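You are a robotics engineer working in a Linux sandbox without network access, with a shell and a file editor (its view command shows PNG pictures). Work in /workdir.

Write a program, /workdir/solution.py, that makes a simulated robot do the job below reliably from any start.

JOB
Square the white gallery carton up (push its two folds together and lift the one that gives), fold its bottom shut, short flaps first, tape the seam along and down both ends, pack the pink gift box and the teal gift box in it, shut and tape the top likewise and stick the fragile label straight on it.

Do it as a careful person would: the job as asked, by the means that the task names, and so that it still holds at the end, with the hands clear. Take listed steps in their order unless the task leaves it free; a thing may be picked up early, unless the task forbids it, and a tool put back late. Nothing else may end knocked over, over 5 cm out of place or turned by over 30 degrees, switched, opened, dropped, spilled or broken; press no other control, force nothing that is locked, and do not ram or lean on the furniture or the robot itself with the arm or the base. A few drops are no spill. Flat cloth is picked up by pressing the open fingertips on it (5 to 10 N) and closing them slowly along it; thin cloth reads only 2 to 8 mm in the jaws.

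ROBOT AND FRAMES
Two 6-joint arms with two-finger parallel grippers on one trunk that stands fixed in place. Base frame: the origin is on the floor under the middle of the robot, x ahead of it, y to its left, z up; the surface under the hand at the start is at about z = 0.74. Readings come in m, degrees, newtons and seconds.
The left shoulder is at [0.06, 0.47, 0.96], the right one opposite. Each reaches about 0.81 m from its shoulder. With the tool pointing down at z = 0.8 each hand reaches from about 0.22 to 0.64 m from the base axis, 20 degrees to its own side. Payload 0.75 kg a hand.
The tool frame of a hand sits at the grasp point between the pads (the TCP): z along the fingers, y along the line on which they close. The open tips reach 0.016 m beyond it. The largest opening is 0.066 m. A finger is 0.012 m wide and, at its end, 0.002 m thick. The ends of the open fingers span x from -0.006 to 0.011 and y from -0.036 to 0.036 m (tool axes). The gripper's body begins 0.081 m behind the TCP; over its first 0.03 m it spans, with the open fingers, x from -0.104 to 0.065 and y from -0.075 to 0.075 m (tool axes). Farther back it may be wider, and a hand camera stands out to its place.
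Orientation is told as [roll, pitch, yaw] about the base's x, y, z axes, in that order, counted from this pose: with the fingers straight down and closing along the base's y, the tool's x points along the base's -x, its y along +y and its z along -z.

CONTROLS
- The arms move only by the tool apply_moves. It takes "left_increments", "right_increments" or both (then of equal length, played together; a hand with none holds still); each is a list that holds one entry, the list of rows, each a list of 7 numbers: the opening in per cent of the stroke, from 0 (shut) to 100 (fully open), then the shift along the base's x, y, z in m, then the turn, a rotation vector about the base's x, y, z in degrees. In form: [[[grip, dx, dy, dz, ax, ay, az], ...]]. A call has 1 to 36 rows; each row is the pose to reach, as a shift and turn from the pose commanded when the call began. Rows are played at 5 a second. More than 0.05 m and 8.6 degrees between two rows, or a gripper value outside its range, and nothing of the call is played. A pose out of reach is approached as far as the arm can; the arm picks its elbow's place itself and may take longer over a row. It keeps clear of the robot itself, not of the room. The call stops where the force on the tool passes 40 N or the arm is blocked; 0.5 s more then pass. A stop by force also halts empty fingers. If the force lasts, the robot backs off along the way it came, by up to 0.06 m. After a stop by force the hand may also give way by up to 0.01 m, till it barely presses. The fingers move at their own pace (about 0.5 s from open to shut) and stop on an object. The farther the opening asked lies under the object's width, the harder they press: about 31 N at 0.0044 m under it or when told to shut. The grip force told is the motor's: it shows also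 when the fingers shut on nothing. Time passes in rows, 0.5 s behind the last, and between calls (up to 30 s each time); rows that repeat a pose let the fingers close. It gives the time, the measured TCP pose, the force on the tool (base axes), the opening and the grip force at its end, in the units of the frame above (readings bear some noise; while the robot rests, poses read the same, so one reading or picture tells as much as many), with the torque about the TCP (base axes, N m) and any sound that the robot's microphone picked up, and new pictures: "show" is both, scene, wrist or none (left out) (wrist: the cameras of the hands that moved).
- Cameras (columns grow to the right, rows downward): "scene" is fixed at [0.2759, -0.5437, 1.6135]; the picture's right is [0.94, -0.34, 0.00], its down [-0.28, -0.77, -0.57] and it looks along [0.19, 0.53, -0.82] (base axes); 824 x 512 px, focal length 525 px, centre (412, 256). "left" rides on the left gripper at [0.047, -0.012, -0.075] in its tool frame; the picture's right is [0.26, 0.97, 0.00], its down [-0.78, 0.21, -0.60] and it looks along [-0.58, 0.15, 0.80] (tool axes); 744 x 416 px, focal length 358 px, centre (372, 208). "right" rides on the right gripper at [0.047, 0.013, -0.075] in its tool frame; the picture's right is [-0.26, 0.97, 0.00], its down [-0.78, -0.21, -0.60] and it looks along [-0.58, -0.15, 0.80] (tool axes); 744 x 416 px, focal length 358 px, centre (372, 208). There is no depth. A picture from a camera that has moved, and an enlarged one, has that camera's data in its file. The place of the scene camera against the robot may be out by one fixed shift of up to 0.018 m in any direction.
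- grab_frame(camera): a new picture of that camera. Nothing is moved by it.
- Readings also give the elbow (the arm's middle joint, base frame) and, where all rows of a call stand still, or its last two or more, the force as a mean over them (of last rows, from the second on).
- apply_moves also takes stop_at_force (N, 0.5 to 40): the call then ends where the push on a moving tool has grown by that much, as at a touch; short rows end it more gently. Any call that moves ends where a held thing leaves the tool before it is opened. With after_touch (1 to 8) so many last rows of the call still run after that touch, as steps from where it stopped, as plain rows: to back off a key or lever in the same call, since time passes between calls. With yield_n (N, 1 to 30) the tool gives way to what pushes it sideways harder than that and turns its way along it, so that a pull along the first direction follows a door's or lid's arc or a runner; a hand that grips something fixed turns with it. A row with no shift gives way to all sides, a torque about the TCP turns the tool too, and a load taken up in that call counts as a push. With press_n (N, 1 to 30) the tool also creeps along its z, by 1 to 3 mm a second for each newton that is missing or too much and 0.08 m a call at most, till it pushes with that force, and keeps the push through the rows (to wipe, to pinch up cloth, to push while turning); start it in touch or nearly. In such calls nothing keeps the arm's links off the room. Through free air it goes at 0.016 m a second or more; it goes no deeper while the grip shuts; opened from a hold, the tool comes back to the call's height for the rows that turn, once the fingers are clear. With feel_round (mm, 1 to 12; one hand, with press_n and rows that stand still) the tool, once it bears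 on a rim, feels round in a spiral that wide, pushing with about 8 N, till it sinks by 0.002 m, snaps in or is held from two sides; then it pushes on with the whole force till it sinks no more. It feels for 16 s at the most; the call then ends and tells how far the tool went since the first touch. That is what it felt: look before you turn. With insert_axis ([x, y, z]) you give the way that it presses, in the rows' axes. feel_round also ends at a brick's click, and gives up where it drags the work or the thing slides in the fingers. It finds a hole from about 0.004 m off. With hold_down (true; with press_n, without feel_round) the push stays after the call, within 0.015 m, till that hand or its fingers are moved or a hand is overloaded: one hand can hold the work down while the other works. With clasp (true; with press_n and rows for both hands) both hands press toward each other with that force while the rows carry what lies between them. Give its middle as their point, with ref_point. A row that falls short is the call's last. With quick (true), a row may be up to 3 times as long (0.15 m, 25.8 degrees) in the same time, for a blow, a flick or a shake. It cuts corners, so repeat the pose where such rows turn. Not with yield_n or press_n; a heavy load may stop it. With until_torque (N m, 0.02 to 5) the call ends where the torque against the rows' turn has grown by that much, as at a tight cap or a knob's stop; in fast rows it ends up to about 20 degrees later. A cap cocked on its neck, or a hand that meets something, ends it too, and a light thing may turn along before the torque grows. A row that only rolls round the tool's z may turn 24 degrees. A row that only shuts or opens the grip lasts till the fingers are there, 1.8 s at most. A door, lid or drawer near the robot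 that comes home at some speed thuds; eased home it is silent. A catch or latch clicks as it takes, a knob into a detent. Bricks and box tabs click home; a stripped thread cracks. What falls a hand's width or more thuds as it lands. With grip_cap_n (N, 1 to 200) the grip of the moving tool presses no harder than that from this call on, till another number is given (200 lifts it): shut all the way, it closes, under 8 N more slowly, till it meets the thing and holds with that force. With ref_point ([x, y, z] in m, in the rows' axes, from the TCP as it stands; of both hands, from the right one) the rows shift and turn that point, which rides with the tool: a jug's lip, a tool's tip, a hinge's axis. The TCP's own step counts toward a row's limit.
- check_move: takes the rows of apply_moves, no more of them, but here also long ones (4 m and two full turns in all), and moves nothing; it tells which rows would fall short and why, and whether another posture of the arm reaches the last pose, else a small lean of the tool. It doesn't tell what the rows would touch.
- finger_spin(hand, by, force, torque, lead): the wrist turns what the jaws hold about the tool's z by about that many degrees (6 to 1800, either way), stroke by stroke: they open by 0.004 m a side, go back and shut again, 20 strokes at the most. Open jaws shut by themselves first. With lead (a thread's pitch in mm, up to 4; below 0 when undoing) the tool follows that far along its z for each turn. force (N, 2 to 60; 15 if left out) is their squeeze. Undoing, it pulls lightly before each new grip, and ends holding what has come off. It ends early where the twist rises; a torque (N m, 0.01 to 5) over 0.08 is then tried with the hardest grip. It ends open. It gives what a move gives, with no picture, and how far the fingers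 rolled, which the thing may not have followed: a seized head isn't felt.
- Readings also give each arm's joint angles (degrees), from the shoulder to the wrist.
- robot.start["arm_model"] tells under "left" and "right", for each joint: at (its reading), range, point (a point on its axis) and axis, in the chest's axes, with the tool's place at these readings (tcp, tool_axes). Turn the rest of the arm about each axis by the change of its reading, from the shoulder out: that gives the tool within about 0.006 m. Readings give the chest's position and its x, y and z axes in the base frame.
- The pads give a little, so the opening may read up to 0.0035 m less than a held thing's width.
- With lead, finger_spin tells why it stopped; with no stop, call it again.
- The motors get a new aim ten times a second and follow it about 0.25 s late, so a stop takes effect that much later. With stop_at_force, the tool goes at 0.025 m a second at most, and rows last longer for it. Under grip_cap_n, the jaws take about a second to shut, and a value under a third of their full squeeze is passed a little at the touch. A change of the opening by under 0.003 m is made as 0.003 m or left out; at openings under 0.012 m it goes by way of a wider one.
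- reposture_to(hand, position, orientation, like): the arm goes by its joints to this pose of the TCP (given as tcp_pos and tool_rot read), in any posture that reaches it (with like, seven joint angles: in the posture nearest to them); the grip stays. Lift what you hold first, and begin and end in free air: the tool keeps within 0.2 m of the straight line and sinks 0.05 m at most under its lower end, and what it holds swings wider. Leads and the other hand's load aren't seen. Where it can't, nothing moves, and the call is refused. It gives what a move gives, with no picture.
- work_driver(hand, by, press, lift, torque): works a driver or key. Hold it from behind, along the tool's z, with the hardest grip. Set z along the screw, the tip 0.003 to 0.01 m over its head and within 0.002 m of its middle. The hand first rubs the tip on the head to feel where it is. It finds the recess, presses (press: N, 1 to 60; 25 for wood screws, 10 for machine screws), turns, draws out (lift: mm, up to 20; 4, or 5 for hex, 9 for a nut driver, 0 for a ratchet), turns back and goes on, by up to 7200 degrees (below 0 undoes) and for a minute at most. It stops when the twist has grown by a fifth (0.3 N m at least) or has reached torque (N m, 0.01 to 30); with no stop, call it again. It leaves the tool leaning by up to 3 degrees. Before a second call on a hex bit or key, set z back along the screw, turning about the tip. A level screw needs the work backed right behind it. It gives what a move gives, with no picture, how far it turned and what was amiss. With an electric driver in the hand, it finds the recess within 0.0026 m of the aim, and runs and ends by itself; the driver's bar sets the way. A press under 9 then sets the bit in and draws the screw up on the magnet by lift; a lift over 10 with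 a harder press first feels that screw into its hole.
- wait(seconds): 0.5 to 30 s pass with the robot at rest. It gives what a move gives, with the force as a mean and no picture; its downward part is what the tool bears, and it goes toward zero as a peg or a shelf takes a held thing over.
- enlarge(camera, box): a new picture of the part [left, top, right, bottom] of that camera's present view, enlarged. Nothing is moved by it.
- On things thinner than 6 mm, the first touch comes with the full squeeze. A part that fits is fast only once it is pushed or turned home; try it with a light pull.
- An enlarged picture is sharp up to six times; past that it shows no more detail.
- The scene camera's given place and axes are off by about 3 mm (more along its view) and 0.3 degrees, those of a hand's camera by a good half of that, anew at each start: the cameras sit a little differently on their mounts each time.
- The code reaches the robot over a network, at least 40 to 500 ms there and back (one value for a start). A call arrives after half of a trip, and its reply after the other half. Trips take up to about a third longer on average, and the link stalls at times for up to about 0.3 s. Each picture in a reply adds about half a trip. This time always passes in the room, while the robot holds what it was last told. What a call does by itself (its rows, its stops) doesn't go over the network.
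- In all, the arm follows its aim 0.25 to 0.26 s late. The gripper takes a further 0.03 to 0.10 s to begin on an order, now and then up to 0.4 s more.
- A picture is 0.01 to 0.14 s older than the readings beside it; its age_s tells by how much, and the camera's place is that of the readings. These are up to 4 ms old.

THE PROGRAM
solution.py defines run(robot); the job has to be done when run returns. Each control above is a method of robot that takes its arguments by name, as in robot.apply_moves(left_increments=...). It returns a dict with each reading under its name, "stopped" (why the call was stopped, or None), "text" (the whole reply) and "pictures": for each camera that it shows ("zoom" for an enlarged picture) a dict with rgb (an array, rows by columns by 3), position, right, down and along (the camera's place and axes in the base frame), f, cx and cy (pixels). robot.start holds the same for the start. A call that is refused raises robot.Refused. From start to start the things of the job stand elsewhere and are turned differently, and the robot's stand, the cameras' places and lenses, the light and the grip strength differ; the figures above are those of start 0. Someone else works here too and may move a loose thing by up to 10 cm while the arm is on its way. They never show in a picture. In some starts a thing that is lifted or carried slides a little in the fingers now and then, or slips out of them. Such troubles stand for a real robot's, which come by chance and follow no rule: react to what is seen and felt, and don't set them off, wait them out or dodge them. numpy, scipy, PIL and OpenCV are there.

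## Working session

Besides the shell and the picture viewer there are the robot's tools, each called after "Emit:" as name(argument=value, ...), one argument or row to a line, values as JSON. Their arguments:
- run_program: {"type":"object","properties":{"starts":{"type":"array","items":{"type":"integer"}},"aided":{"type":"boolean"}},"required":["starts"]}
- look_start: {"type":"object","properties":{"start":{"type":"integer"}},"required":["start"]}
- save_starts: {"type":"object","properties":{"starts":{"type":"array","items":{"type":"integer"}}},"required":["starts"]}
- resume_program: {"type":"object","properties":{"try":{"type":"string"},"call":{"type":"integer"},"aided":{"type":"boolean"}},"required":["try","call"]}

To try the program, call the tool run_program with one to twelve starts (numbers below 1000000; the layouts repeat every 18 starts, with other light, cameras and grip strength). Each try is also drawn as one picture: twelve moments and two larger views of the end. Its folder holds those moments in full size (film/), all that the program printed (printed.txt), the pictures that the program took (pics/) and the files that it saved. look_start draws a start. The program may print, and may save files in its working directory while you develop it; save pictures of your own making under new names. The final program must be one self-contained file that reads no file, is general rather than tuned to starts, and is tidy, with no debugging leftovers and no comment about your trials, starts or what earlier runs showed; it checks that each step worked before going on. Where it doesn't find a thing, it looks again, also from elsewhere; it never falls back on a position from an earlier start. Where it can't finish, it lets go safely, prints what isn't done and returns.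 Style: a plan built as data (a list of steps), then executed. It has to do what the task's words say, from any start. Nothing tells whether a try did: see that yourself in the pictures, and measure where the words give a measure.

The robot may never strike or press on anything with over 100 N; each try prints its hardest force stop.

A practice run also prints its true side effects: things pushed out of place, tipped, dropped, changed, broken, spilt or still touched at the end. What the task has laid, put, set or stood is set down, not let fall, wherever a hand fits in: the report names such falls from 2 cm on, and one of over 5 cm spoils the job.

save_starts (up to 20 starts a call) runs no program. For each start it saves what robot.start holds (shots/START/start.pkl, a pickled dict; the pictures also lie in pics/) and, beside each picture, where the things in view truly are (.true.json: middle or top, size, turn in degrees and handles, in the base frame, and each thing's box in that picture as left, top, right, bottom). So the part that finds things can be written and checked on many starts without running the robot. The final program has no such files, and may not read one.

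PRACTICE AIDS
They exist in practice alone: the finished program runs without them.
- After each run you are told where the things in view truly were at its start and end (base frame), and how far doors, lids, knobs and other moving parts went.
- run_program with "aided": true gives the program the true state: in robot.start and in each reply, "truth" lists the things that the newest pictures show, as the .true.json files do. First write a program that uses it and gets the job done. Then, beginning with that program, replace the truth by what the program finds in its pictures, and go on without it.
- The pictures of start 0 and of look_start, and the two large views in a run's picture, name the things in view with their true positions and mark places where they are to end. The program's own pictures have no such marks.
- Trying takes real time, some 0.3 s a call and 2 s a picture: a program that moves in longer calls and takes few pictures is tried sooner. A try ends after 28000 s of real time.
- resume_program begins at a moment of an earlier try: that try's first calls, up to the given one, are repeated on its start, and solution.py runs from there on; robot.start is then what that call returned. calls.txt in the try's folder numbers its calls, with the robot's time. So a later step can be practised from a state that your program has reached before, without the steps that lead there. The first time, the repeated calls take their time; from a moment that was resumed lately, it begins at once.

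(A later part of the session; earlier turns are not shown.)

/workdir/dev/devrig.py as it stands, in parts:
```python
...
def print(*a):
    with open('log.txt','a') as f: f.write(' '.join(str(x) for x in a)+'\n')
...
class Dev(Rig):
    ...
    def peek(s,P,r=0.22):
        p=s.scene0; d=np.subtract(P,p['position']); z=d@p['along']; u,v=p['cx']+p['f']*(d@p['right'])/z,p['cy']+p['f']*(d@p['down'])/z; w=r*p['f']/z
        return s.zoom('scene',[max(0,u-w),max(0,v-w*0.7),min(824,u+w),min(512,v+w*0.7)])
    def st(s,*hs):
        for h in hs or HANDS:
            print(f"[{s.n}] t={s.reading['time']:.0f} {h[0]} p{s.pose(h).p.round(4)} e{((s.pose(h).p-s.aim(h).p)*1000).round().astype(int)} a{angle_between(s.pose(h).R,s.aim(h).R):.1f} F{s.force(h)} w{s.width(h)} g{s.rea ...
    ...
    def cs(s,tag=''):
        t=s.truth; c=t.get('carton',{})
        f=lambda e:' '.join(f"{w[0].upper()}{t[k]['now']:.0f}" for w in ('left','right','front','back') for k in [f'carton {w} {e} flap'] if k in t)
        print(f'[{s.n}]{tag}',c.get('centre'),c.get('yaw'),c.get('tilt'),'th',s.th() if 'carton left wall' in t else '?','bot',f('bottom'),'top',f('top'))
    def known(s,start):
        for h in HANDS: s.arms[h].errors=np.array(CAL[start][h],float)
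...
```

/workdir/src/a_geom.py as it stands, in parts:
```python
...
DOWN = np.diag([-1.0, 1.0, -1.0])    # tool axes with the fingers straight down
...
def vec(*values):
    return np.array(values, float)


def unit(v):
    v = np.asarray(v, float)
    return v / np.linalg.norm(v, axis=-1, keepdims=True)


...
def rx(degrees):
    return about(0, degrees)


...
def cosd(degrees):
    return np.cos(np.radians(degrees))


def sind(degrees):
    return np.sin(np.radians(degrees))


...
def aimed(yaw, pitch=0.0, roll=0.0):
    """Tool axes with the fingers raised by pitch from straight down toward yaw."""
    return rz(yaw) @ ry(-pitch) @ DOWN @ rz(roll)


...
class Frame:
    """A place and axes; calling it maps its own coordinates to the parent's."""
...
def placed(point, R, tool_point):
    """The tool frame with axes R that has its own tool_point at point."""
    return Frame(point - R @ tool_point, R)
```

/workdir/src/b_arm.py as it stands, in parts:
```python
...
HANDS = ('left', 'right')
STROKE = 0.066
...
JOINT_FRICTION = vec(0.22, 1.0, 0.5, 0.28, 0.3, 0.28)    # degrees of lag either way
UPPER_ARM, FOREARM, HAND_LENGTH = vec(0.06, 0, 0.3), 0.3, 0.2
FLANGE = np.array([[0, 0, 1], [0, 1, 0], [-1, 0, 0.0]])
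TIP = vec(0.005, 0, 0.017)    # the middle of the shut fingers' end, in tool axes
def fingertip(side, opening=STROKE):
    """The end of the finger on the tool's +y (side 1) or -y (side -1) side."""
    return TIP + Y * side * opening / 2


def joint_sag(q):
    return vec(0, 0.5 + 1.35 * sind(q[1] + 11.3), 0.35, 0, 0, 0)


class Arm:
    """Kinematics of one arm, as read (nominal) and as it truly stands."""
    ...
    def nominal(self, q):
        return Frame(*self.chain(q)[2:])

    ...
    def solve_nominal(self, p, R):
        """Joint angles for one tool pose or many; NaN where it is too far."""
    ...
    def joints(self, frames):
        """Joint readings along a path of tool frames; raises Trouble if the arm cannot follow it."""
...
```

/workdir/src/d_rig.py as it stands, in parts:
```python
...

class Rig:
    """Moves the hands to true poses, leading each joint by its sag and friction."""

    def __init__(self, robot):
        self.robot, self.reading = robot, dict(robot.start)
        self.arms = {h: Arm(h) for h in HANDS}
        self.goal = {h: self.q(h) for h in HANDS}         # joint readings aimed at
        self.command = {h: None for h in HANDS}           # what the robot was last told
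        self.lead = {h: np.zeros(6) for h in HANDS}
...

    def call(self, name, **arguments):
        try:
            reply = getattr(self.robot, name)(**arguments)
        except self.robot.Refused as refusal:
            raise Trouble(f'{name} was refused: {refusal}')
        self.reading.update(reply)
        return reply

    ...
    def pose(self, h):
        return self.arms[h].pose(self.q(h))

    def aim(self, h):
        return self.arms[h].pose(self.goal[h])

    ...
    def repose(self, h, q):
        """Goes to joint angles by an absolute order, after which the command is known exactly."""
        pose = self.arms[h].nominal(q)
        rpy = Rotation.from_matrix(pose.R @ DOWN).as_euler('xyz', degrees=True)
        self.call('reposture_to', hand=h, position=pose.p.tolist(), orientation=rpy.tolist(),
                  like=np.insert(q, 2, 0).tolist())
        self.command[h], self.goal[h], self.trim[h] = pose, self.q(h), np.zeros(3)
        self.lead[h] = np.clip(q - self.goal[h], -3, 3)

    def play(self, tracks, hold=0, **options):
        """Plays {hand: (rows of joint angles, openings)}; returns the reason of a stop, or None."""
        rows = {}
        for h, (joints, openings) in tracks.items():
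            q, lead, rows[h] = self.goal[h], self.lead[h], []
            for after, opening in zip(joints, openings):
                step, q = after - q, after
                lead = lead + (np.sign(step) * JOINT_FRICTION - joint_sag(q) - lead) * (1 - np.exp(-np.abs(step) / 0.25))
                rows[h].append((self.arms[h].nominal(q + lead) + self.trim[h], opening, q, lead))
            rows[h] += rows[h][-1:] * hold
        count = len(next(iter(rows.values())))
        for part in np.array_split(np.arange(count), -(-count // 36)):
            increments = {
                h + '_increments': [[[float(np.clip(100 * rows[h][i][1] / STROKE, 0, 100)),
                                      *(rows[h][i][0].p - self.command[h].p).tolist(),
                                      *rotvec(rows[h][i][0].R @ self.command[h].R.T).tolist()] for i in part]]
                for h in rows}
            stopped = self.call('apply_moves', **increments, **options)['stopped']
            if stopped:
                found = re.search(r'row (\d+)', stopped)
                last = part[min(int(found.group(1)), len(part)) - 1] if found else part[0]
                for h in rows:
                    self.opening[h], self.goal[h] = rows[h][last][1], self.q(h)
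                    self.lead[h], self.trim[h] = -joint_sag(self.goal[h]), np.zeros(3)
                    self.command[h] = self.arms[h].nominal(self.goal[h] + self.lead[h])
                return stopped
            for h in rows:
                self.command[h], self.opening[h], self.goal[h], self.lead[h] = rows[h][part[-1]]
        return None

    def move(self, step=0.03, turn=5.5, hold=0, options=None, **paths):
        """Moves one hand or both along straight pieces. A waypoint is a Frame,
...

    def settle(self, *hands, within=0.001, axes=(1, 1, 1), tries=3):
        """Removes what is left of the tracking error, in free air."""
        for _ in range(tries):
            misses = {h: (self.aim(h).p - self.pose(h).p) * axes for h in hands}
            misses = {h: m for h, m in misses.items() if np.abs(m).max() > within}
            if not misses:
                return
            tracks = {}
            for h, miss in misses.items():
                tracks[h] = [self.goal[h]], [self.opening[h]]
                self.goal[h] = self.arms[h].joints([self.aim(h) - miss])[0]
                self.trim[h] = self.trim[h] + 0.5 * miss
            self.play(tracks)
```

```bash
cd /workdir; cat $(dev/last)/log.txt
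```

```text
(22, 0, 0.016, 0.016) h [5.8 8.2] [8.2 6.5] F [-15.9  22.1  10.9] [ -1.5 -15.9   3.3] th 2.0 2.0 tilt 2 [0.475, -0.019, 0.745] lift 16.8
(22, -0.0015, 0.016, 0.016) h [6.8 8. ] [7.2 6.2] F [-15.5  23.3  11.9] [ -4.3 -16.3   6.6] th 2.0 2.0 tilt 1 [0.477, -0.017, 0.744] lift 15.0
(22, 0.0015, 0.016, 0.016) h [3.4 8.5] [3. 9.] F [-18.8  26.2  13.2] [ -9.9 -18.3   6.2] th 2.0 2.0 tilt 0 [0.481, -0.03, 0.742] lift 20.9
STOP 39 stopped in row 4 (right hand): the force on the tool passed its limit at 40 N (the readings are from after the
(22, -0.003, 0.016, 0.016) h [ 4.  13.2] [ 3.1 13.5] F [ 7.4 -3.4  4.7] [-3.1  0.4  2.9] th 2.0 2.0 tilt 2 [0.486, -0.049, 0.745] lift 13.5
(28, 0, 0.016, 0.016) h [6.4 8.4] [10.1  7.2] F [-16.1  21.2   9.9] [ -6.5 -13.9   1.9] th 2.0 2.0 tilt 2 [0.487, -0.06, 0.745] lift 17.6
(28, -0.0015, 0.016, 0.016) h [7.  6.7] [8.4 6. ] F [-17.5  25.2  12.2] [ -7.2 -15.9   6.6] th 2.0 2.0 tilt 2 [0.49, -0.057, 0.744] lift 15.2
(22, -0.0015, 0.012, 0.012) h [3.3 6. ] [2.9 6. ] F [-19.5  24.3  10.8] [ -4.6 -14.1   5.1] th 2.1 2.6 tilt 1 [0.493, -0.057, 0.745] lift 15.1
(22, -0.0015, 0.008, 0.008) h [3.3 6.3] [3.3 6.1] F [-17.8  21.4   8.1] [-6.3 -9.4  7.3] th 2.0 2.0 tilt 1 [0.497, -0.057, 0.745] lift 13.8
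(22, 0, 0.012, 0.024) h [6.6 7.9] [7.5 6.8] F [-18.6  23.9  11. ] [ -8.1 -19.    4.8] th 2.0 2.0 tilt 1 [0.505, -0.055, 0.744] lift 13.1
end call 92
```

```bash
cd /workdir
cat > dev/e12.py <<'E'
def experiment(g):
    g.known(6)
    lead=vec(0.0005,0,0.017)
    c=np.array(g.truth['carton']['centre']); c[2]=0.74
    def L(x,z): return placed(c+vec(-0.117+x,0.01,z),aimed(0,28,0),lead)
    def R(th,push,pitch,drop=0.0):
        hinge=c+vec(-0.012,-0.1-(0.14-drop)*cosd(th),0.0037+(0.14-drop)*sind(th))
        d=unit(c+vec(-0.012,0.1,0.0035)-hinge)
        return placed(hinge+d*push,aimed(90,pitch,0),lead)
    g.repose('right',g.arms['right'].joints([R(2,-0.01,45)+Z*0.13])[0])
    g.repose('left',g.arms['left'].joints([L(-0.01,0.14)])[0])
    g.move(left=L(-0.008,0.02),right=R(2,-0.008,45)+Z*0.012)
    g.move(left=L(-0.006,0.008),right=R(1.2,-0.006,45),step=0.005); g.settle('left','right',within=0.0006)
    g.move(left=L(0.002,0.008),step=0.003); g.st('left'); g.cs()
    g.move(left=L(0.002,0.0),step=0.003); g.st('left'); g.cs()
    c[0]=g.truth['carton']['centre'][0]
    g.move(right=R(1.2,0.006,45),step=0.003); g.st(); g.cs()
    for th,push in ((10,0.006),(20,0.004),(30,0.003)):
        g.move(right=R(th,push,45+th/2),step=0.006); g.st('right'); g.cs()
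    g.peek(c+Z*0.05)
    if g.th()<20: return
    for th in (45,60,75,90):
        g.move(right=R(th,-0.001,min(45+th/2,80),drop=(th-30)/60*0.02),step=0.01); g.st('right'); g.cs()
    g.peek(c+Z*0.05)
    for th in (90,105,120):
        g.move(right=R(th,-0.003,80,0.02),step=0.01,hold=3); g.cs('held')
        g.move(right=[R(t,-0.003,80,0.02) for t in range(th-10,49,-10)],step=0.02,hold=3); g.cs('free')
        g.move(right=[R(t,-0.003,80,0.02) for t in range(60,th+1,10)],step=0.02)
    g.peek(c+Z*0.05)
E
dev/mk dev/e12.py
```

```text
dry ok
```

Emit:
run_program(
  starts=[6],
  aided=true,
)

```text
start 6: the program ran to its end; ended at 19 s after 14 calls; force stops 0; side effects: pk carton left bottom is still touched; picture: runs/027_start6/film.png
truly, at the start (base frame, m): white gallery carton middle [0.47, -0.02, 0.742], turned -90.0 degrees; pink gift box middle [0.379, 0.22, 0.757], turned -93.0 degrees; white gallery carton inside top [0.425, -0.02, 0.813], turned -90.0 degrees; teal gift box middle [0.473, 0.229, 0.757], turned -105.0 degrees; fragile label middle [0.585, 0.26, 0.815], turned -93.0 degrees; white gallery carton front bottom flap middle [0.384, -0.02, 0.742], turned to 0.0 degrees (shut 90.0, open 0.0); white gallery carton left bottom flap middle [0.388, 0.01, 0.748], turned to 0.0 degrees (shut 90.0, open 0.0); white gallery carton back bottom flap middle [0.384, -0.16, 0.751], turned to 0.0 degrees (shut 90.0, open 0.0); label feeder middle [0.611, 0.259, 0.777], turned -93.0 degrees; white gallery carton right bottom flap middle [0.388, -0.19, 0.744], turned to -0.0 degrees (shut 90.0, open 0.0); white gallery carton left wall middle [0.47, 0.01, 0.748], turned to 2.0 degrees (shut 90.0, open 0.0); white gallery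 carton back wall middle [0.47, -0.16, 0.751], turned to 178.0 degrees (shut 90.0, open 0.0); white gallery carton right wall middle [0.47, -0.19, 0.744], turned to 2.0 degrees (shut 90.0, open 0.0); white gallery carton left top flap middle [0.552, 0.01, 0.748], turned to 0.0 degrees (shut 90.0, open 0.0); white gallery carton front top flap middle [0.556, -0.02, 0.742], turned to 0.0 degrees (shut 90.0, open 0.0); white gallery carton back top flap middle [0.556, -0.16, 0.751], turned to 0.0 degrees (shut 90.0, open 0.0)
truly, at the end (base frame, m): white gallery carton middle [0.478, -0.016, 0.742], turned -87.0 degrees; pink gift box middle [0.379, 0.22, 0.757], turned -93.0 degrees; white gallery carton inside top [0.433, -0.018, 0.814], turned -87.0 degrees; teal gift box middle [0.473, 0.229, 0.757], turned -105.0 degrees; fragile label middle [0.585, 0.26, 0.815], turned -93.0 degrees; white gallery carton front bottom flap middle [0.391, -0.02, 0.742], turned to -0.0 degrees (shut 90.0, open 0.0); white gallery carton left bottom flap middle [0.394, 0.01, 0.748], turned to 0.5 degrees (shut 90.0, open 0.0); white gallery carton back wall middle [0.484, -0.156, 0.751], turned to 178.0 degrees (shut 90.0, open 0.0); white gallery carton left wall middle [0.476, 0.014, 0.748], turned to 2.0 degrees (shut 90.0, open 0.0); white gallery carton back bottom flap middle [0.397, -0.16, 0.751], turned to 0.0 degrees (shut 90.0, open 0.0); white gallery carton right top flap middle [0.567, -0.182, 0.744], turned to -0.0 degrees (shut 90.0, open 0.0); white gallery carton back top flap middle [0.57, -0.152, 0.751], turned to 0.0 degrees (shut 90.0, open 0.0); white gallery carton left top flap middle [0.559, 0.018, 0.748], turned to 0.0 degrees (shut 90.0, open 0.0);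 white gallery carton front top flap middle [0.564, -0.012, 0.742], turned to 0.0 degrees (shut 90.0, open 0.0); label feeder middle [0.611, 0.259, 0.777], turned -93.0 degrees; carton leaflet middle [0.84, -0.116, 0.873], turned -96.0 degrees
truly, parts that move: white gallery carton front bottom flap turns from 90 (shut) to 0 (open) degrees: 0 at the start, 0 to 0 on the way, -0 at the end; white gallery carton left bottom flap turns from 90 (shut) to 0 (open) degrees: 0 at the start, 0 to 0.5 on the way, 0.5 at the end; white gallery carton back bottom flap turns from 90 (shut) to 0 (open) degrees: 0 at the start, 0 to 0 on the way, 0 at the end; white gallery carton right bottom flap turns from 90 (shut) to 0 (open) degrees: -0 at the start, -0 to -0 on the way, -0 at the end; white gallery carton left wall turns from 90 (shut) to 0 (open) degrees: 2 at the start, 2 to 2 on the way, 2 at the end; white gallery carton back wall turns from 90 (shut) to 0 (open) degrees: 178 at the start, 178 to 178 on the way, 178 at the end; white gallery carton right wall turns from 90 (shut) to 0 (open) degrees: 2 at the start, 2 to 2 on the way, 2 at the end; white gallery carton left top flap turns from 90 (shut) to 0 (open) degrees: 0 at the start, 0 to 0 on the way, 0 at the end
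```

```bash
cd /workdir; dev/see 3 2 0.8
```

```text
[8] t=12 l p[ 0.3482 -0.0127  0.7651] e[ 1 -3  2] a0.8 F[-7.2 12.5  4.2] w0.0659 g0.0
[8] [0.472, -0.021, 0.742] -90.0 0 th 2.0 bot L0 R-0 F-0 B0 top L0 R-0 F0 B0
[9] t=13 l p[ 0.3501 -0.0143  0.7645] e[ 3 -4  9] a1.4 F[-5.9 11.  10.4] w0.0657 g0.1
[9] [0.474, -0.022, 0.742] -90.0 0 th 2.0 bot L0 R-0 F-0 B0 top L0 R-0 F0 B0
[10] t=14 l p[ 0.3519 -0.0139  0.7642] e[ 4 -4  9] a1.4 F[-3.1  4.3  8.4] w0.066 g0.1
[10] t=14 r p[ 0.4647 -0.2691  0.7592] e[ 3 -3  0] a0.9 F[-9.4 -5.2  5.2] w0.066 g0.0
[10] [0.477, -0.017, 0.742] -88.0 0 th 2.0 bot L0 R-0 F-0 B0 top L0 R-0 F0 B0
[11] t=16 r p[ 0.4615 -0.2663  0.7776] e[ 0 -2 -1] a0.6 F[ 8.4  1.8 -8. ] w0.066 g0.0
[11] [0.478, -0.016, 0.742] -87.0 0 th 2.0 bot L0 R-0 F-0 B0 top L0 R-0 F0 B0
[12] t=18 r p[ 0.4601 -0.2619  0.8   ] e[-2 -1 -1] a0.4 F[ 9.4  1.5 -7.6] w0.066 g0.1
[12] [0.478, -0.016, 0.742] -87.0 0 th 2.0 bot L0 R-0 F-0 B0 top L0 R-0 F0 B0
[13] t=19 r p[ 0.4602 -0.2542  0.8204] e[-2 -1 -2] a0.4 F[ 8.2  2.6 -8.5] w0.066 g0.0
[13] [0.478, -0.016, 0.742] -87.0 0 th 2.0 bot L0 R-0 F-0 B0 top L0 R-0 F0 B0
end call 14
```

View /workdir/pics/m.png

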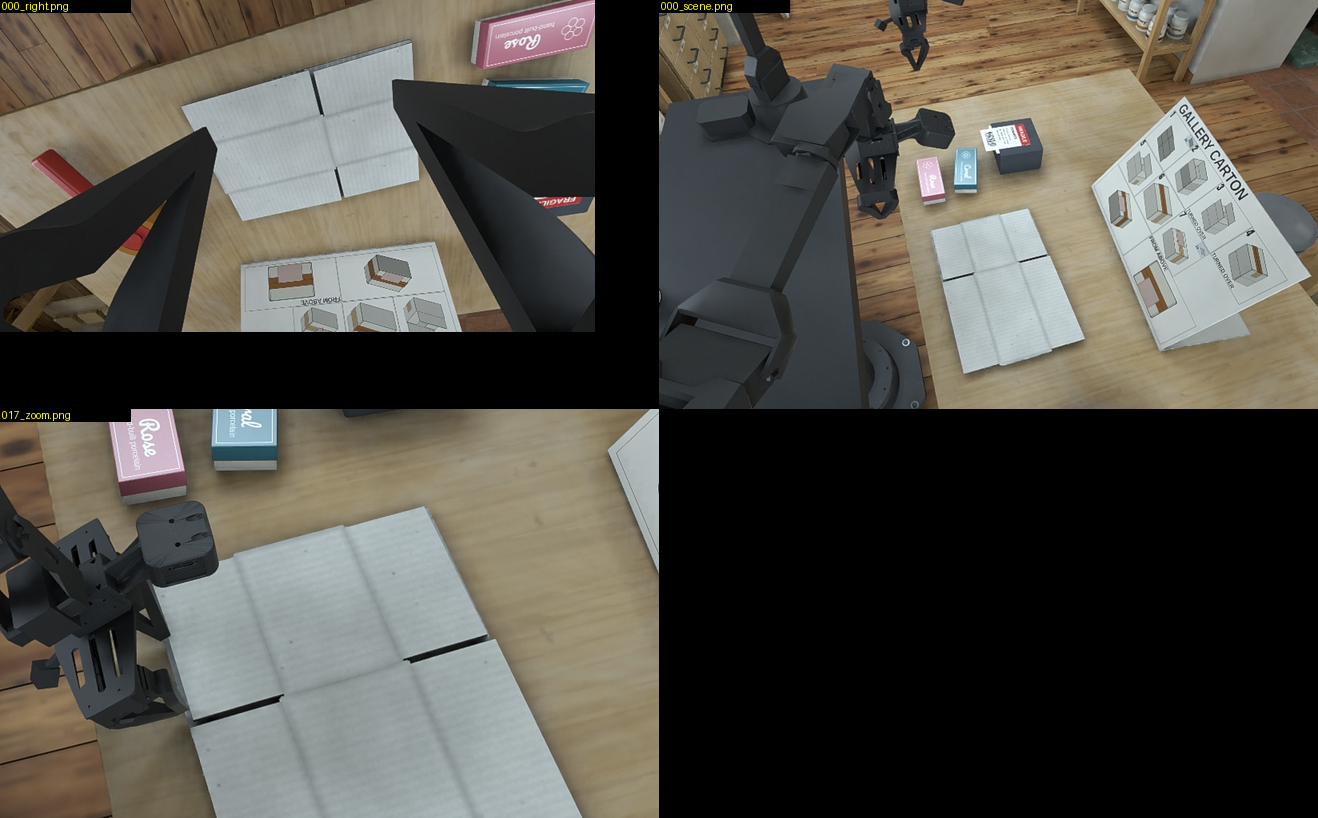

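```bash
cd /workdir; python3 - <<'E'
s=open('src/d_rig.py').read()
a=s.index('class Rig:'); b=s.index('    def call(')
s=s[:a]+'''class Drive:
    """How far each joint's order has to lead it against sag and friction; learnt on the way."""

    def __init__(self):
        self.up, self.down = JOINT_FRICTION.copy(), -JOINT_FRICTION
        self.way = np.zeros(6)         # the way each joint last went, from -1 to 1
        self.learnt_at = np.full(6, 999.0)

    def order(self, q, way):
        return q - joint_sag(q) + (1 + way) / 2 * self.up + (1 - way) / 2 * self.down

    def learn(self, q, miss):
        miss = np.clip(miss, -1.5, 1.5) * (np.abs(self.way) > 0.8)
        elsewhere = np.abs(q - self.learnt_at).max() > 8
        self.up += miss * ((self.way > 0) | elsewhere)
        self.down += miss * ((self.way < 0) | elsewhere)
        middle, half = (self.up + self.down) / 2, (self.up - self.down) / 2
        half = np.clip(half, 0.4 * JOINT_FRICTION, 1.8 * JOINT_FRICTION)
        self.up, self.down, self.learnt_at = middle + half, middle - half, q


class Rig:
    """Moves the hands to true poses."""

    def __init__(self, robot):
        self.robot, self.reading = robot, dict(robot.start)
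        self.arms = {h: Arm(h) for h in HANDS}
        self.drives = {h: Drive() for h in HANDS}
        self.goal = {h: self.q(h) for h in HANDS}         # joint readings aimed at
        self.command = {h: None for h in HANDS}           # what the robot was last told
        self.opening = {h: STROKE for h in HANDS}

'''+s[b:]
s=s.replace('''        self.command[h], self.goal[h], self.trim[h] = pose, self.q(h), np.zeros(3)
        self.lead[h] = np.clip(q - self.goal[h], -3, 3)
''','''        self.command[h], self.goal[h], self.drives[h].way = pose, self.q(h), np.zeros(6)
''')
s=s.replace('''            q, lead, rows[h] = self.goal[h], self.lead[h], []''','''            q, way, rows[h] = self.goal[h], self.drives[h].way, []''')
s=s.replace('''                lead = lead + (np.sign(step) * JOINT_FRICTION - joint_sag(q) - lead) * (1 - np.exp(-np.abs(step) / 0.25))
                rows[h].append((self.arms[h].nominal(q + lead) + self.trim[h], opening, q, lead))''','''                way = way + (np.sign(step) - way) * (1 - np.exp(-(step / 0.03) ** 2))
                rows[h].append((self.arms[h].nominal(self.drives[h].order(q, way)), opening, q, way))''')
s=s.replace('''                    self.opening[h], self.goal[h] = rows[h][last][1], self.q(h)
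                    self.lead[h], self.trim[h] = -joint_sag(self.goal[h]), np.zeros(3)
                    self.command[h] = self.arms[h].nominal(self.goal[h] + self.lead[h])
''','''                    self.opening[h], self.goal[h], self.drives[h].way = rows[h][last][1], self.q(h), np.zeros(6)
                    self.command[h] = self.arms[h].nominal(self.goal[h] - joint_sag(self.goal[h]))
''')
s=s.replace("self.command[h], self.opening[h], self.goal[h], self.lead[h] = rows[h][part[-1]]","self.command[h], self.opening[h], self.goal[h], self.drives[h].way = rows[h][part[-1]]")
a=s.index('    def settle(')
s=s[:a]+'''    def settle(self, *hands, within=0.0008, tries=3):
        """Removes what is left of the tracking error, in free air."""
        for _ in range(tries):
            tracks = {}
            for h in hands:
                q, goal = self.q(h), self.goal[h]
                if np.abs(self.aim(h)(TIP) - self.pose(h)(TIP)).max() > within:
                    self.drives[h].learn(q, goal - q)
                    tracks[h], self.goal[h] = ([goal], [self.opening[h]]), q
            if not tracks:
                return
            self.play(tracks)

'''
open('src/d_rig.py','w').write(s)
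E
cat > dev/e13.py <<'E'
def experiment(g):
    g.known(6)
    P={'left':Frame(vec(0.35,0.02,0.85),aimed(0,28,0)),'right':Frame(vec(0.46,-0.27,0.85),aimed(90,45,0))}
    for h in ('right','left'): g.repose(h,g.arms[h].joints([P[h]+Z*0.1])[0])
    def e(): return ' '.join(str(((g.pose(h)(TIP)-g.aim(h)(TIP))*1000).round(1)) for h in HANDS)
    g.move(**P); print('far',e())
    for k in range(3): g.settle(*HANDS,tries=1,within=0.0003); print('  s',e())
    for rep in range(2):
      for d in ((0,0,-10),(5,0,0),(0,0,-4),(0,5,0),(0,0,8),(-5,0,0),(0,-5,0),(0,0,6)):
        P={h:P[h]+vec(*d)/1000 for h in P}
        g.move(step=0.004,**P); a=e(); g.settle(*HANDS,tries=1,within=0.0003); print(d,a,'|',e())
    for h in HANDS: print(g.drives[h].up.round(2),g.drives[h].down.round(2))
E
dev/mk dev/e13.py
```

```text
dry ok
```

Emit:
run_program(
  starts=[6],
)

```text
start 6: the program ran to its end; ended at 41 s after 38 calls; force stops 0; side effects: none; picture: runs/028_start6/film.png
truly, at the start (base frame, m): white gallery carton middle [0.47, -0.02, 0.742], turned -90.0 degrees; pink gift box middle [0.379, 0.22, 0.757], turned -93.0 degrees; white gallery carton inside top [0.425, -0.02, 0.813], turned -90.0 degrees; teal gift box middle [0.473, 0.229, 0.757], turned -105.0 degrees; fragile label middle [0.585, 0.26, 0.815], turned -93.0 degrees; white gallery carton front bottom flap middle [0.384, -0.02, 0.742], turned to 0.0 degrees (shut 90.0, open 0.0); white gallery carton left bottom flap middle [0.388, 0.01, 0.748], turned to 0.0 degrees (shut 90.0, open 0.0); white gallery carton back bottom flap middle [0.384, -0.16, 0.751], turned to 0.0 degrees (shut 90.0, open 0.0); label feeder middle [0.611, 0.259, 0.777], turned -93.0 degrees; white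 gallery carton right bottom flap middle [0.388, -0.19, 0.744], turned to -0.0 degrees (shut 90.0, open 0.0); white gallery carton left wall middle [0.47, 0.01, 0.748], turned to 2.0 degrees (shut 90.0, open 0.0); white gallery carton back wall middle [0.47, -0.16, 0.751], turned to 178.0 degrees (shut 90.0, open 0.0); white gallery carton right wall middle [0.47, -0.19, 0.744], turned to 2.0 degrees (shut 90.0, open 0.0); white gallery carton left top flap middle [0.552, 0.01, 0.748], turned to 0.0 degrees (shut 90.0, open 0.0); white gallery carton front top flap middle [0.556, -0.02, 0.742], turned to 0.0 degrees (shut 90.0, open 0.0); white gallery carton back top flap middle [0.556, -0.16, 0.751], turned to 0.0 degrees (shut 90.0, open 0.0)
truly, at the end (base frame, m): white gallery carton middle [0.47, -0.02, 0.742], turned -90.0 degrees; pink gift box middle [0.379, 0.22, 0.757], turned -93.0 degrees; white gallery carton inside top [0.425, -0.02, 0.813], turned -90.0 degrees; teal gift box middle [0.473, 0.229, 0.757], turned -105.0 degrees; fragile label middle [0.585, 0.26, 0.815], turned -93.0 degrees; white gallery carton left bottom flap middle [0.388, 0.01, 0.748], turned to 0.0 degrees (shut 90.0, open 0.0); white gallery carton front bottom flap middle [0.384, -0.02, 0.742], turned to 0.0 degrees (shut 90.0, open 0.0); white gallery carton back wall middle [0.47, -0.16, 0.751], turned to 178.0 degrees (shut 90.0, open 0.0); white gallery carton right bottom flap middle [0.388, -0.19, 0.744], turned to -0.0 degrees (shut 90.0, open 0.0); white gallery carton left wall middle [0.47, 0.01, 0.748], turned to 2.0 degrees (shut 90.0, open 0.0); white gallery carton right top flap middle [0.552, -0.19, 0.744], turned to -0.0 degrees (shut 90.0, open 0.0);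 white gallery carton back bottom flap middle [0.384, -0.16, 0.751], turned to 0.0 degrees (shut 90.0, open 0.0); white gallery carton back top flap middle [0.556, -0.16, 0.751], turned to 0.0 degrees (shut 90.0, open 0.0); white gallery carton left top flap middle [0.552, 0.01, 0.748], turned to 0.0 degrees (shut 90.0, open 0.0); white gallery carton front top flap middle [0.556, -0.02, 0.742], turned to 0.0 degrees (shut 90.0, open 0.0); label feeder middle [0.611, 0.259, 0.777], turned -93.0 degrees
truly, parts that move: white gallery carton front bottom flap turns from 90 (shut) to 0 (open) degrees: 0 at the start, 0 to 0 on the way, 0 at the end; white gallery carton left bottom flap turns from 90 (shut) to 0 (open) degrees: 0 at the start, 0 to 0 on the way, 0 at the end; white gallery carton back bottom flap turns from 90 (shut) to 0 (open) degrees: 0 at the start, 0 to 0 on the way, 0 at the end; white gallery carton right bottom flap turns from 90 (shut) to 0 (open) degrees: -0 at the start, -0 to -0 on the way, -0 at the end; white gallery carton left wall turns from 90 (shut) to 0 (open) degrees: 2 at the start, 2 to 2 on the way, 2 at the end; white gallery carton back wall turns from 90 (shut) to 0 (open) degrees: 178 at the start, 178 to 178 on the way, 178 at the end; white gallery carton right wall turns from 90 (shut) to 0 (open) degrees: 2 at the start, 2 to 2 on the way, 2 at the end; white gallery carton left top flap turns from 90 (shut) to 0 (open) degrees: 0 at the start, 0 to 0 on the way, 0 at the end
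```

```bash
cd /workdir; cat $(dev/last)/log.txt
```

```text
far [-0.   0.6  2.5] [-0.  -0.8  1.1]
  s [0.1 0.4 0. ] [1.3 0.8 0.7]
  s [-0.  -0.9  0.2] [-1.1 -0.2 -0.5]
  s [-0.7  0.3 -3.1] [-1.8 -0.1 -1.2]
(0, 0, -10) [1.  0.  0.2] [-0.7  0.6 -0.5] | [-1.1 -0.8 -0.3] [ 1.4  1.  -0. ]
(5, 0, 0) [-2.  -0.6 -1.3] [ 1.1  0.3 -1. ] | [-0.4 -0.3 -1.2] [-0.2 -0.7 -1.9]
(0, 0, -4) [ 1.4 -0.9  1.3] [1.2 0.8 2.5] | [ 0.2 -1.1  0.5] [-0.8 -1.  -1.4]
(0, 5, 0) [-0.2  0.2 -6. ] [ 0.7 -1.5 -1.8] | [-0.5  0.1 -0.2] [-0.3  1.5 -0.8]
(0, 0, 8) [-0.4 -0.5  0.8] [-1.4  0.6 -3.9] | [-3.  -0.5 -1.3] [-0.   1.3  1.2]
(-5, 0, 0) [-1.5 -0.4 -0.8] [0.6 1.1 2.5] | [-1.6  0.3 -0.4] [-0.5 -0.6  0.8]
(0, -5, 0) [-1.  -0.6 -1. ] [-0.7 -1.   1.4] | [-1.5 -1.  -1.2] [ 0.3 -0.6  0.7]
(0, 0, 6) [-0.5  0.2 -0.8] [-0.5 -1.1 -3. ] | [1.  0.1 0.7] [-0.1 -1.1 -0.8]
(0, 0, -10) [0.7 0.2 1.8] [0.5 0.4 1.5] | [-0.6  0.7 -0.9] [0.2 0.3 0.3]
(5, 0, 0) [-1.   1.4 -1.1] [-0.5  0.1  1. ] | [ 0.1  0.3 -0.9] [ 0.1  0.4 -0.7]
(0, 0, -4) [ 0.7  1.1 -0.4] [ 0.1 -0.8 -0.4] | [ 0.2  0.  -1.1] [0.7 0.  0.1]
(0, 5, 0) [-0.4 -1.1  0.2] [1.  0.  0.8] | [0.1 0.5 0.5] [-1.1 -0.3 -0.7]
(0, 0, 8) [0.8 0.1 1. ] [-0.8  0.6  0.5] | [ 0.4 -1.5  1. ] [0.8 0.4 1.5]
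(-5, 0, 0) [ 1.3  0.5 -0.6] [ 0.9 -0.2  0.2] | [-0.8 -0.4  0.1] [0.3 0.3 0.3]
(0, -5, 0) [ 0.6 -0.6  0.3] [-0.9 -0.4  0.4] | [-1.3  0.7  0. ] [ 0.1 -0.1 -0.7]
(0, 0, 6) [-0.9 -0.2  0.3] [1.4 0.4 0.2] | [-0.6 -1.3  0.8] [-0.7 -0.6  0.4]
[0.17 1.16 0.61 0.09 0.13 0.39] [-0.18 -1.36 -0.37 -0.33 -0.28 -0.23]
[0.18 1.32 0.4  0.44 0.55 0.49] [-0.05 -0.85 -0.35 -0.19 -0.21 -0.28]
end call 38
```

```bash
cd /workdir; cat > dev/lib.py <<'E'
"loads the sources for offline use"
import glob,pickle,builtins,json,sys,os
for _f in sorted(glob.glob('/workdir/src/[a-y]_*.py')): exec(compile(open(_f).read(),_f,'exec'))
_print=print
exec(open('/workdir/dev/devrig.py').read()); print=_print
def state(run,n): return pickle.load(open(glob.glob(f'/workdir/runs/{run}*')[0]+f'/st/{n}.pkl','rb'))
def rig(run,n):
    g=Dev.__new__(Dev); g.__dict__.update(state(run,n)); return g
E
python3 - <<'E'
exec(open('dev/lib.py').read())
last=None
for n in range(3,39):
    g=rig('028',n); h='left'; q=g.q(h); c=g.arms[h].solve_nominal(g.command[h].p,g.command[h].R)
    if last is not None: print(n,'dq',(q-last[0]).round(2),'lead',(c-q).round(2), np.delete(g.reading['left_joint angles'],2))
    last=q,c
E
```

```text
4 dq [ 0.19  0.44 -0.15 -0.66  0.12  0.58] lead [ 0.36  0.   -1.17 -0.56  0.4   0.64] [ 64.7  36.   82.3 -28.6  55.   82.3]
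5 dq [ 0.13  0.22 -0.4  -0.08  0.28  0.28] lead [ 0.   -0.19 -0.86  0.09  0.07 -0.2 ] [ 64.8  36.1  82.1 -28.6  55.2  82.6]
6 dq [-0.2   0.04  0.44  0.48 -0.55 -0.72] lead [-0.01 -2.26 -0.21 -0.11  0.07  0.13] [ 64.7  36.1  82.6 -28.2  54.6  81.9]
7 dq [-0.1   0.59  0.5  -0.82 -1.33  1.26] lead [ 0.09 -0.08 -0.3  -0.47  0.25  0.61] [ 64.6  36.8  82.9 -29.1  53.4  83.3]
8 dq [ 0.34  0.26 -0.37 -0.04  0.66  0.11] lead [ 0.16 -0.22 -0.7   0.21  0.08 -0.14] [ 64.9  37.   82.6 -29.1  54.   83.3]
9 dq [-0.42  0.46 -0.65  0.07  0.13 -0.4 ] lead [-0.24 -0.32 -0.73  0.3  -0.03 -0.64] [ 64.5  37.4  82.  -29.   54.   82.9]
10 dq [-0.28 -0.01 -0.07  0.31 -0.18 -0.38] lead [-0.28 -2.27 -0.1   0.2  -0.26 -0.59] [ 64.2  37.4  81.9 -28.7  53.9  82.5]
11 dq [-0.07  0.18  0.14 -0.56 -0.62  0.48] lead [-0.21 -0.35 -0.1  -0.23 -0.09  0.29] [ 64.1  37.6  81.9 -29.2  53.4  82.9]
12 dq [-0.01  0.05 -0.06  0.51  0.03 -0.59] lead [ 0.18 -0.88  0.17  0.04 -0.07 -0.13] [ 64.1  37.7  82.  -28.7  53.3  82.4]
13 dq [-0.17  0.02  1.38 -0.61 -0.62  0.94] lead [-0.25 -2.89  0.25 -0.15 -0.19 -0.01] [ 64.   37.7  83.4 -29.3  52.7  83.4]
14 dq [-0.05 -0.98  0.6   0.12 -0.38 -0.45] lead [-0.24 -2.76 -0.01  0.25  0.09 -0.38] [ 63.9  36.7  83.9 -29.2  52.4  82.9]
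15 dq [-0.06 -0.73 -0.7   0.9   1.26 -1.14] lead [-0.18 -2.8  -0.59 -0.19  0.07  0.03] [ 63.8  36.   83.3 -28.3  53.5  81.7]
16 dq [ 0.36  0.03  0.46 -0.47 -0.22  0.79] lead [ 0.07 -0.29 -0.08 -0.31 -0.05 -0.12] [ 64.2  36.   83.8 -28.8  53.3  82.5]
17 dq [ 0.39 -0.36  0.59 -0.23 -0.11  0.67] lead [ 0.22 -2.76  0.   -0.25  0.05 -0.08] [ 64.6  35.6  84.4 -29.   53.2  83.2]
18 dq [ 0.04 -0.07  0.08 -0.15  0.15  0.03] lead [-0.36 -0.6  -0.91  0.08  0.26 -0.45] [ 64.6  35.6  84.4 -29.1  53.4  83.2]
19 dq [ 0.21  1.07 -1.89  0.39  0.88 -0.45] lead [ 0.07 -0.5  -0.48  0.    0.07 -0.22] [ 64.9  36.6  82.5 -28.8  54.3  82.9]
20 dq [ 0.04  0.05 -0.09  0.13  0.06 -0.05] lead [-0.37 -2.99  0.2  -0.08 -0.28 -0.18] [ 64.9  36.7  82.5 -28.6  54.3  82.7]
21 dq [-0.26 -0.8   0.04  0.55  0.4  -0.86] lead [-0.11 -2.75 -0.57 -0.32  0.26  0.14] [ 64.6  35.9  82.4 -28.1  54.8  81.9]
22 dq [-0.02 -0.1   0.01 -0.44 -0.06  0.47] lead [ 0.16 -2.21 -0.67 -0.28  0.44  0.08] [ 64.6  35.8  82.4 -28.6  54.7  82.4]
23 dq [ 0.07  0.77  0.57 -0.72 -1.17  1.02] lead [ 0.09 -0.22 -0.26 -0.1   0.09 -0.04] [ 64.7  36.6  83.  -29.3  53.6  83.4]
24 dq [ 0.    0.24 -0.01  0.38  0.04 -0.13] lead [ 0.1  -0.17 -0.86 -0.1   0.45 -0.24] [ 64.7  36.8  83.  -28.9  53.6  83.3]
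25 dq [-0.53  0.3  -0.55  0.24  0.07 -0.81] lead [-0.09 -0.11 -0.99 -0.17  0.41 -0.13] [ 64.1  37.1  82.4 -28.6  53.7  82.3]
26 dq [-0.04  0.17 -0.33 -0.05  0.01 -0.07] lead [ 0.03 -0.17 -1.04 -0.43  0.51  0.  ] [ 64.1  37.3  82.1 -28.7  53.7  82.3]
27 dq [-0.01  0.48 -0.1  -0.32  0.05  0.33] lead [ 0.03 -0.26 -0.02 -0.32 -0.34  0.2 ] [ 64.1  37.7  82.1 -29.   53.7  82.7]
28 dq [ 0.01 -0.07  0.29 -0.01 -0.64  0.19] lead [ 0.14 -2.85 -0.11 -0.31 -0.1   0.12] [ 64.1  37.7  82.4 -29.   53.   82.9]
29 dq [-0.15 -0.83  1.25 -0.13 -0.52 -0.07] lead [-0.14 -2.78  0.1  -0.45 -0.28  0.43] [ 64.   36.9  83.5 -29.1  52.6  82.8]
30 dq [-0.04 -0.07  0.12 -0.18  0.21  0.28] lead [-0.14 -2.73  0.09 -0.39  0.26  0.38] [ 63.9  36.8  83.7 -29.4  52.8  83.2]
31 dq [ 0.04 -0.8  -0.26  0.03  0.79 -0.22] lead [-0.18 -2.7  -1.04  0.38  0.39 -0.7 ] [ 63.9  36.   83.4 -29.3  53.5  82.8]
32 dq [-0.04  0.06 -0.22  0.49 -0.16 -0.66] lead [-0.19 -0.24 -0.87  0.37  0.25 -0.54] [ 63.9  36.1  83.2 -28.8  53.4  82.3]
33 dq [ 0.43 -0.18  0.68 -0.29  0.24  0.76] lead [ 0.19 -2.87  0.26 -0.33 -0.03  0.41] [ 64.4  35.9  83.9 -29.1  53.6  83.1]
34 dq [ 0.13 -0.15  0.03  0.43  0.02  0.09] lead [ 0.16 -2.89  0.4   0.06 -0.42  0.35] [ 64.5  35.7  84.  -28.6  53.6  83.1]
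35 dq [ 0.07  0.85 -1.66  0.41  0.67 -0.68] lead [ 0.34 -0.34 -0.7  -0.1   0.26 -0.21] [ 64.6  36.5  82.3 -28.2  54.3  82.4]
36 dq [ 0.25 -0.43  0.99 -0.68 -0.57  0.57] lead [ 0.24 -2.54 -0.39 -0.12  0.17  0.23] [ 64.8  36.1  83.3 -28.9  53.8  83. ]
37 dq [ 0.06 -0.25 -0.88  0.35  1.28 -0.68] lead [ 0.17 -2.85 -0.72  0.09  0.13 -0.23] [ 64.9  35.9  82.3 -28.6  55.1  82.3]
38 dq [-0.07 -0.04 -0.07  0.21 -0.23 -0.04] lead [-0.28 -1.59 -0.67  0.05 -0.19 -0.21] [ 64.8  35.9  82.3 -28.4  54.8  82.3]
```

```bash
cd /workdir; python3 - <<'E'
s=open('src/d_rig.py').read()
s=s.replace("miss = np.clip(miss, -1.5, 1.5) * (np.abs(self.way) > 0.8)","miss = 0.6 * np.clip(miss, -1.5, 1.5) * (np.abs(self.way) > 0.8)")
s=s.replace("""                    self.drives[h].learn(q, goal - q)
                    tracks[h], self.goal[h] = ([goal], [self.opening[h]]), q
""","""                    self.drives[h].learn(q, goal - q)
                    tracks[h] = [goal], [self.opening[h]]
                    self.goal[h] = np.where(np.abs(goal - q) > JOINT_PLAY, q, goal)
""")
s=s.replace("within=0.0008, tries=3","within=0.001, tries=3")
open('src/d_rig.py','w').write(s)
s=open('src/b_arm.py').read()
s=s.replace("UPPER_ARM, FOREARM","JOINT_PLAY = vec(0.08, 0.08, 0.1, 0.3, 0.2, 0.4)         # misses too small to mend\nUPPER_ARM, FOREARM",1)
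open('src/b_arm.py','w').write(s)
E
cat > dev/e12.py <<'E'
def experiment(g):
    g.known(6)
    lead=vec(0.0005,0,0.017)
    c=np.array(g.truth['carton']['centre']); c[2]=0.74
    def L(x,z,p=20): return placed(c+vec(-0.117+x,-0.015,z),aimed(0,p,0),lead)
    TR=rx(45)@DOWN; low=fingertip(-1)
    def R(th,r,x=-0.1,out=0.0):
        return placed(c+vec(x,-0.1-r*cosd(th)-out*sind(th),0.0035+r*sind(th)-out*cosd(th)),TR,low)
    def R0(y,z): return placed(c+vec(-0.1,-0.237+y,z),TR,low)
    g.repose('right',g.arms['right'].joints([R0(-0.01,0.13)])[0])
    g.repose('left',g.arms['left'].joints([L(-0.01,0.14)])[0])
    g.move(left=(L(-0.008,0.02),0.004),right=R0(-0.008,0.012))
    g.move(left=L(-0.007,0.007),right=R0(-0.006,0.002),step=0.005); g.settle('left','right')
    g.move(left=L(0.002,0.007),step=0.003); g.st('left'); g.cs()
    g.move(left=L(0.001,-0.003),step=0.003); g.st('left'); g.cs()
    g.move(right=R0(0.006,0.001),step=0.003); g.st('right'); g.cs()
    for th in (10,20,30):
        g.move(right=R(th,0.13,out=0.003),step=0.006); g.st('right'); g.cs()
    g.peek(c+Z*0.05)
    if g.th()<20: return
    g.move(left=L(0.001,-0.002,33),step=0.003); g.st('left'); g.cs()
    for th in (45,60,75,90):
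        g.move(right=R(th,0.125,-0.06,0.004),step=0.01); g.st('right'); g.cs()
    g.peek(c+Z*0.05)
    for th in (90,105,120):
        g.move(right=R(th,0.125,-0.06,0.004),step=0.01,hold=3); g.cs('held')
        g.move(right=[R(t,0.125,-0.06,0.004) for t in range(th-10,39,-10)],step=0.02,hold=3); g.cs('free')
        g.move(right=[R(t,0.125,-0.06,0.004) for t in range(50,th+1,10)],step=0.02)
    g.peek(c+Z*0.05)
E
dev/mk dev/e12.py
```

```text
dry ok
```

Emit:
run_program(
  starts=[6],
  aided=true,
)

```text
start 6: the program ran to its end; ended at 19 s after 14 calls; force stops 0; side effects: pk carton right bottom is still touched; pk carton front bottom is still touched; pk carton back bottom is still touched; picture: runs/029_start6/film.png
truly, at the start (base frame, m): white gallery carton middle [0.47, -0.02, 0.742], turned -90.0 degrees; pink gift box middle [0.379, 0.22, 0.757], turned -93.0 degrees; white gallery carton inside top [0.425, -0.02, 0.813], turned -90.0 degrees; teal gift box middle [0.473, 0.229, 0.757], turned -105.0 degrees; fragile label middle [0.585, 0.26, 0.815], turned -93.0 degrees; white gallery carton front bottom flap middle [0.384, -0.02, 0.742], turned to 0.0 degrees (shut 90.0, open 0.0); white gallery carton left bottom flap middle [0.388, 0.01, 0.748], turned to 0.0 degrees (shut 90.0, open 0.0); white gallery carton back bottom flap middle [0.384, -0.16, 0.751], turned to 0.0 degrees (shut 90.0, open 0.0); label feeder middle [0.611, 0.259, 0.777], turned -93.0 degrees; white gallery carton right bottom flap middle [0.388, -0.19, 0.744], turned to -0.0 degrees (shut 90.0, open 0.0); white gallery carton left wall middle [0.47, 0.01, 0.748], turned to 2.0 degrees (shut 90.0, open 0.0); white gallery carton back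 wall middle [0.47, -0.16, 0.751], turned to 178.0 degrees (shut 90.0, open 0.0); white gallery carton right wall middle [0.47, -0.19, 0.744], turned to 2.0 degrees (shut 90.0, open 0.0); white gallery carton left top flap middle [0.552, 0.01, 0.748], turned to 0.0 degrees (shut 90.0, open 0.0); white gallery carton front top flap middle [0.556, -0.02, 0.742], turned to 0.0 degrees (shut 90.0, open 0.0); white gallery carton back top flap middle [0.556, -0.16, 0.751], turned to 0.0 degrees (shut 90.0, open 0.0)
truly, at the end (base frame, m): white gallery carton middle [0.475, -0.019, 0.755], turned -90.0 degrees; pink gift box middle [0.379, 0.22, 0.757], turned -93.0 degrees; white gallery carton inside top [0.431, -0.015, 0.827], turned -90.0 degrees; teal gift box middle [0.473, 0.229, 0.757], turned -105.0 degrees; fragile label middle [0.585, 0.26, 0.815], turned -93.0 degrees; white gallery carton front bottom flap middle [0.389, -0.019, 0.752], turned to -7.6 degrees (shut 90.0, open 0.0); white gallery carton left bottom flap middle [0.393, 0.013, 0.77], turned to 1.5 degrees (shut 90.0, open 0.0); white gallery carton right bottom flap middle [0.392, -0.187, 0.78], turned to 2.2 degrees (shut 90.0, open 0.0); white gallery carton back bottom flap middle [0.388, -0.154, 0.795], turned to -1.4 degrees (shut 90.0, open 0.0); white gallery carton right wall middle [0.474, -0.188, 0.778], turned to 10.4 degrees (shut 90.0, open 0.0); white gallery carton back wall middle [0.474, -0.155, 0.792], turned to 169.6 degrees (shut 90.0, open 0.0); white gallery carton left wall middle [0.475, 0.013, 0.77], turned to 10.4 degrees (shut 90.0, open 0.0); white gallery carton right top flap middle [0.556, -0.188, 0.777], turned to -0.0 degrees (shut 90.0, open 0.0); white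 gallery carton back top flap middle [0.561, -0.156, 0.791], turned to 0.0 degrees (shut 90.0, open 0.0); white gallery carton front top flap middle [0.561, -0.02, 0.754], turned to 0.0 degrees (shut 90.0, open 0.0); white gallery carton left top flap middle [0.558, 0.012, 0.769], turned to 0.0 degrees (shut 90.0, open 0.0)
truly, parts that move: white gallery carton front bottom flap turns from 90 (shut) to 0 (open) degrees: 0 at the start, -7.6 to 0 on the way, -7.6 at the end; white gallery carton left bottom flap turns from 90 (shut) to 0 (open) degrees: 0 at the start, 0 to 1.5 on the way, 1.5 at the end; white gallery carton back bottom flap turns from 90 (shut) to 0 (open) degrees: 0 at the start, -1.4 to 0 on the way, -1.4 at the end; white gallery carton right bottom flap turns from 90 (shut) to 0 (open) degrees: -0 at the start, -0 to 2.3 on the way, 2.2 at the end; white gallery carton left wall turns from 90 (shut) to 0 (open) degrees: 2 at the start, 2 to 13.1 on the way, 10.4 at the end; white gallery carton back wall turns from 90 (shut) to 0 (open) degrees: 178 at the start, 166.9 to 178 on the way, 169.6 at the end; white gallery carton right wall turns from 90 (shut) to 0 (open) degrees: 2 at the start, 2 to 13.1 on the way, 10.4 at the end; white gallery carton left top flap turns from 90 (shut) to 0 (open) degrees: 0 at the start, 0 to 0 on the way, 0 at the end
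```

```bash
cd /workdir; dev/see 3 3 0.6
```

```text
[8] t=11 l p[ 0.3479 -0.0346  0.7618] e[-2  0 -1] a0.3 F[-7.3 16.6  3.7] w0.005 g0.0
[8] [0.473, -0.02, 0.742] -91.0 0 th 2.0 bot L0 R-0 F0 B0 top L0 R-0 F0 B0
[9] t=12 l p[ 0.3488 -0.0366  0.759 ] e[ 0 -2  6] a0.4 F[-0.5  1.7  9.6] w0.005 g0.1
[9] [0.474, -0.02, 0.742] -91.0 0 th 2.0 bot L0 R-0 F-0 B0 top L0 R-0 F0 B0
[10] t=14 r p[ 0.3764 -0.2406  0.7766] e[ 1 -1  0] a0.5 F[-6.4 -4.3  5.1] w0.066 g0.1
[10] [0.474, -0.02, 0.742] -91.0 0 th 2.0 bot L0 R0 F-0 B0 top L0 R-0 F0 B0
[11] t=16 r p[ 0.3733 -0.2393  0.7968] e[-2 -2 -2] a0.1 F[  8.    0.5 -10.2] w0.066 g0.0
[11] [0.474, -0.021, 0.743] -91.0 1 th 8.7 bot L2 R2 F-2 B-1 top L0 R-0 F0 B0
[12] t=17 r p[ 0.374  -0.2371  0.8121] e[-1 -5 -8] a0.9 F[  0.6  -3.4 -15.5] w0.066 g0.6
[12] [0.474, -0.02, 0.745] -91.0 1 th 13.1 bot L2 R2 F-3 B-1 top L0 R-0 F0 B0
[13] t=19 r p[ 0.3762 -0.2357  0.8276] e[  1 -13 -14] a1.6 F[  3.8  -9.7 -18.7] w0.0661 g0.2
[13] [0.475, -0.019, 0.755] -90.0 3 th 10.4 bot L2 R2 F-8 B-1 top L0 R-0 F0 B0
end call 14
```

View /workdir/pics/m.png

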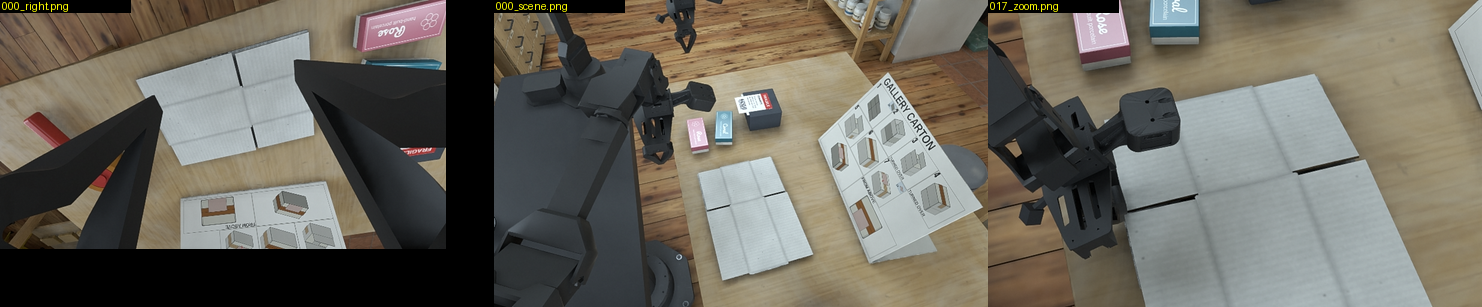

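```bash
cd /workdir; sed -i 's/def L(x,z,p=20)/def L(x,z,p=28)/; s/-0.117+x,-0.015,z/-0.117+x,-0.01,z/; s/^    g.move(left=L(0.001,-0.002,33).*$/    g.move(left=L(0.001,-0.002,32),step=0.003); g.st("left"); g.cs()/' dev/e12.py; dev/mk dev/e12.py
```

```text
dry ok
```

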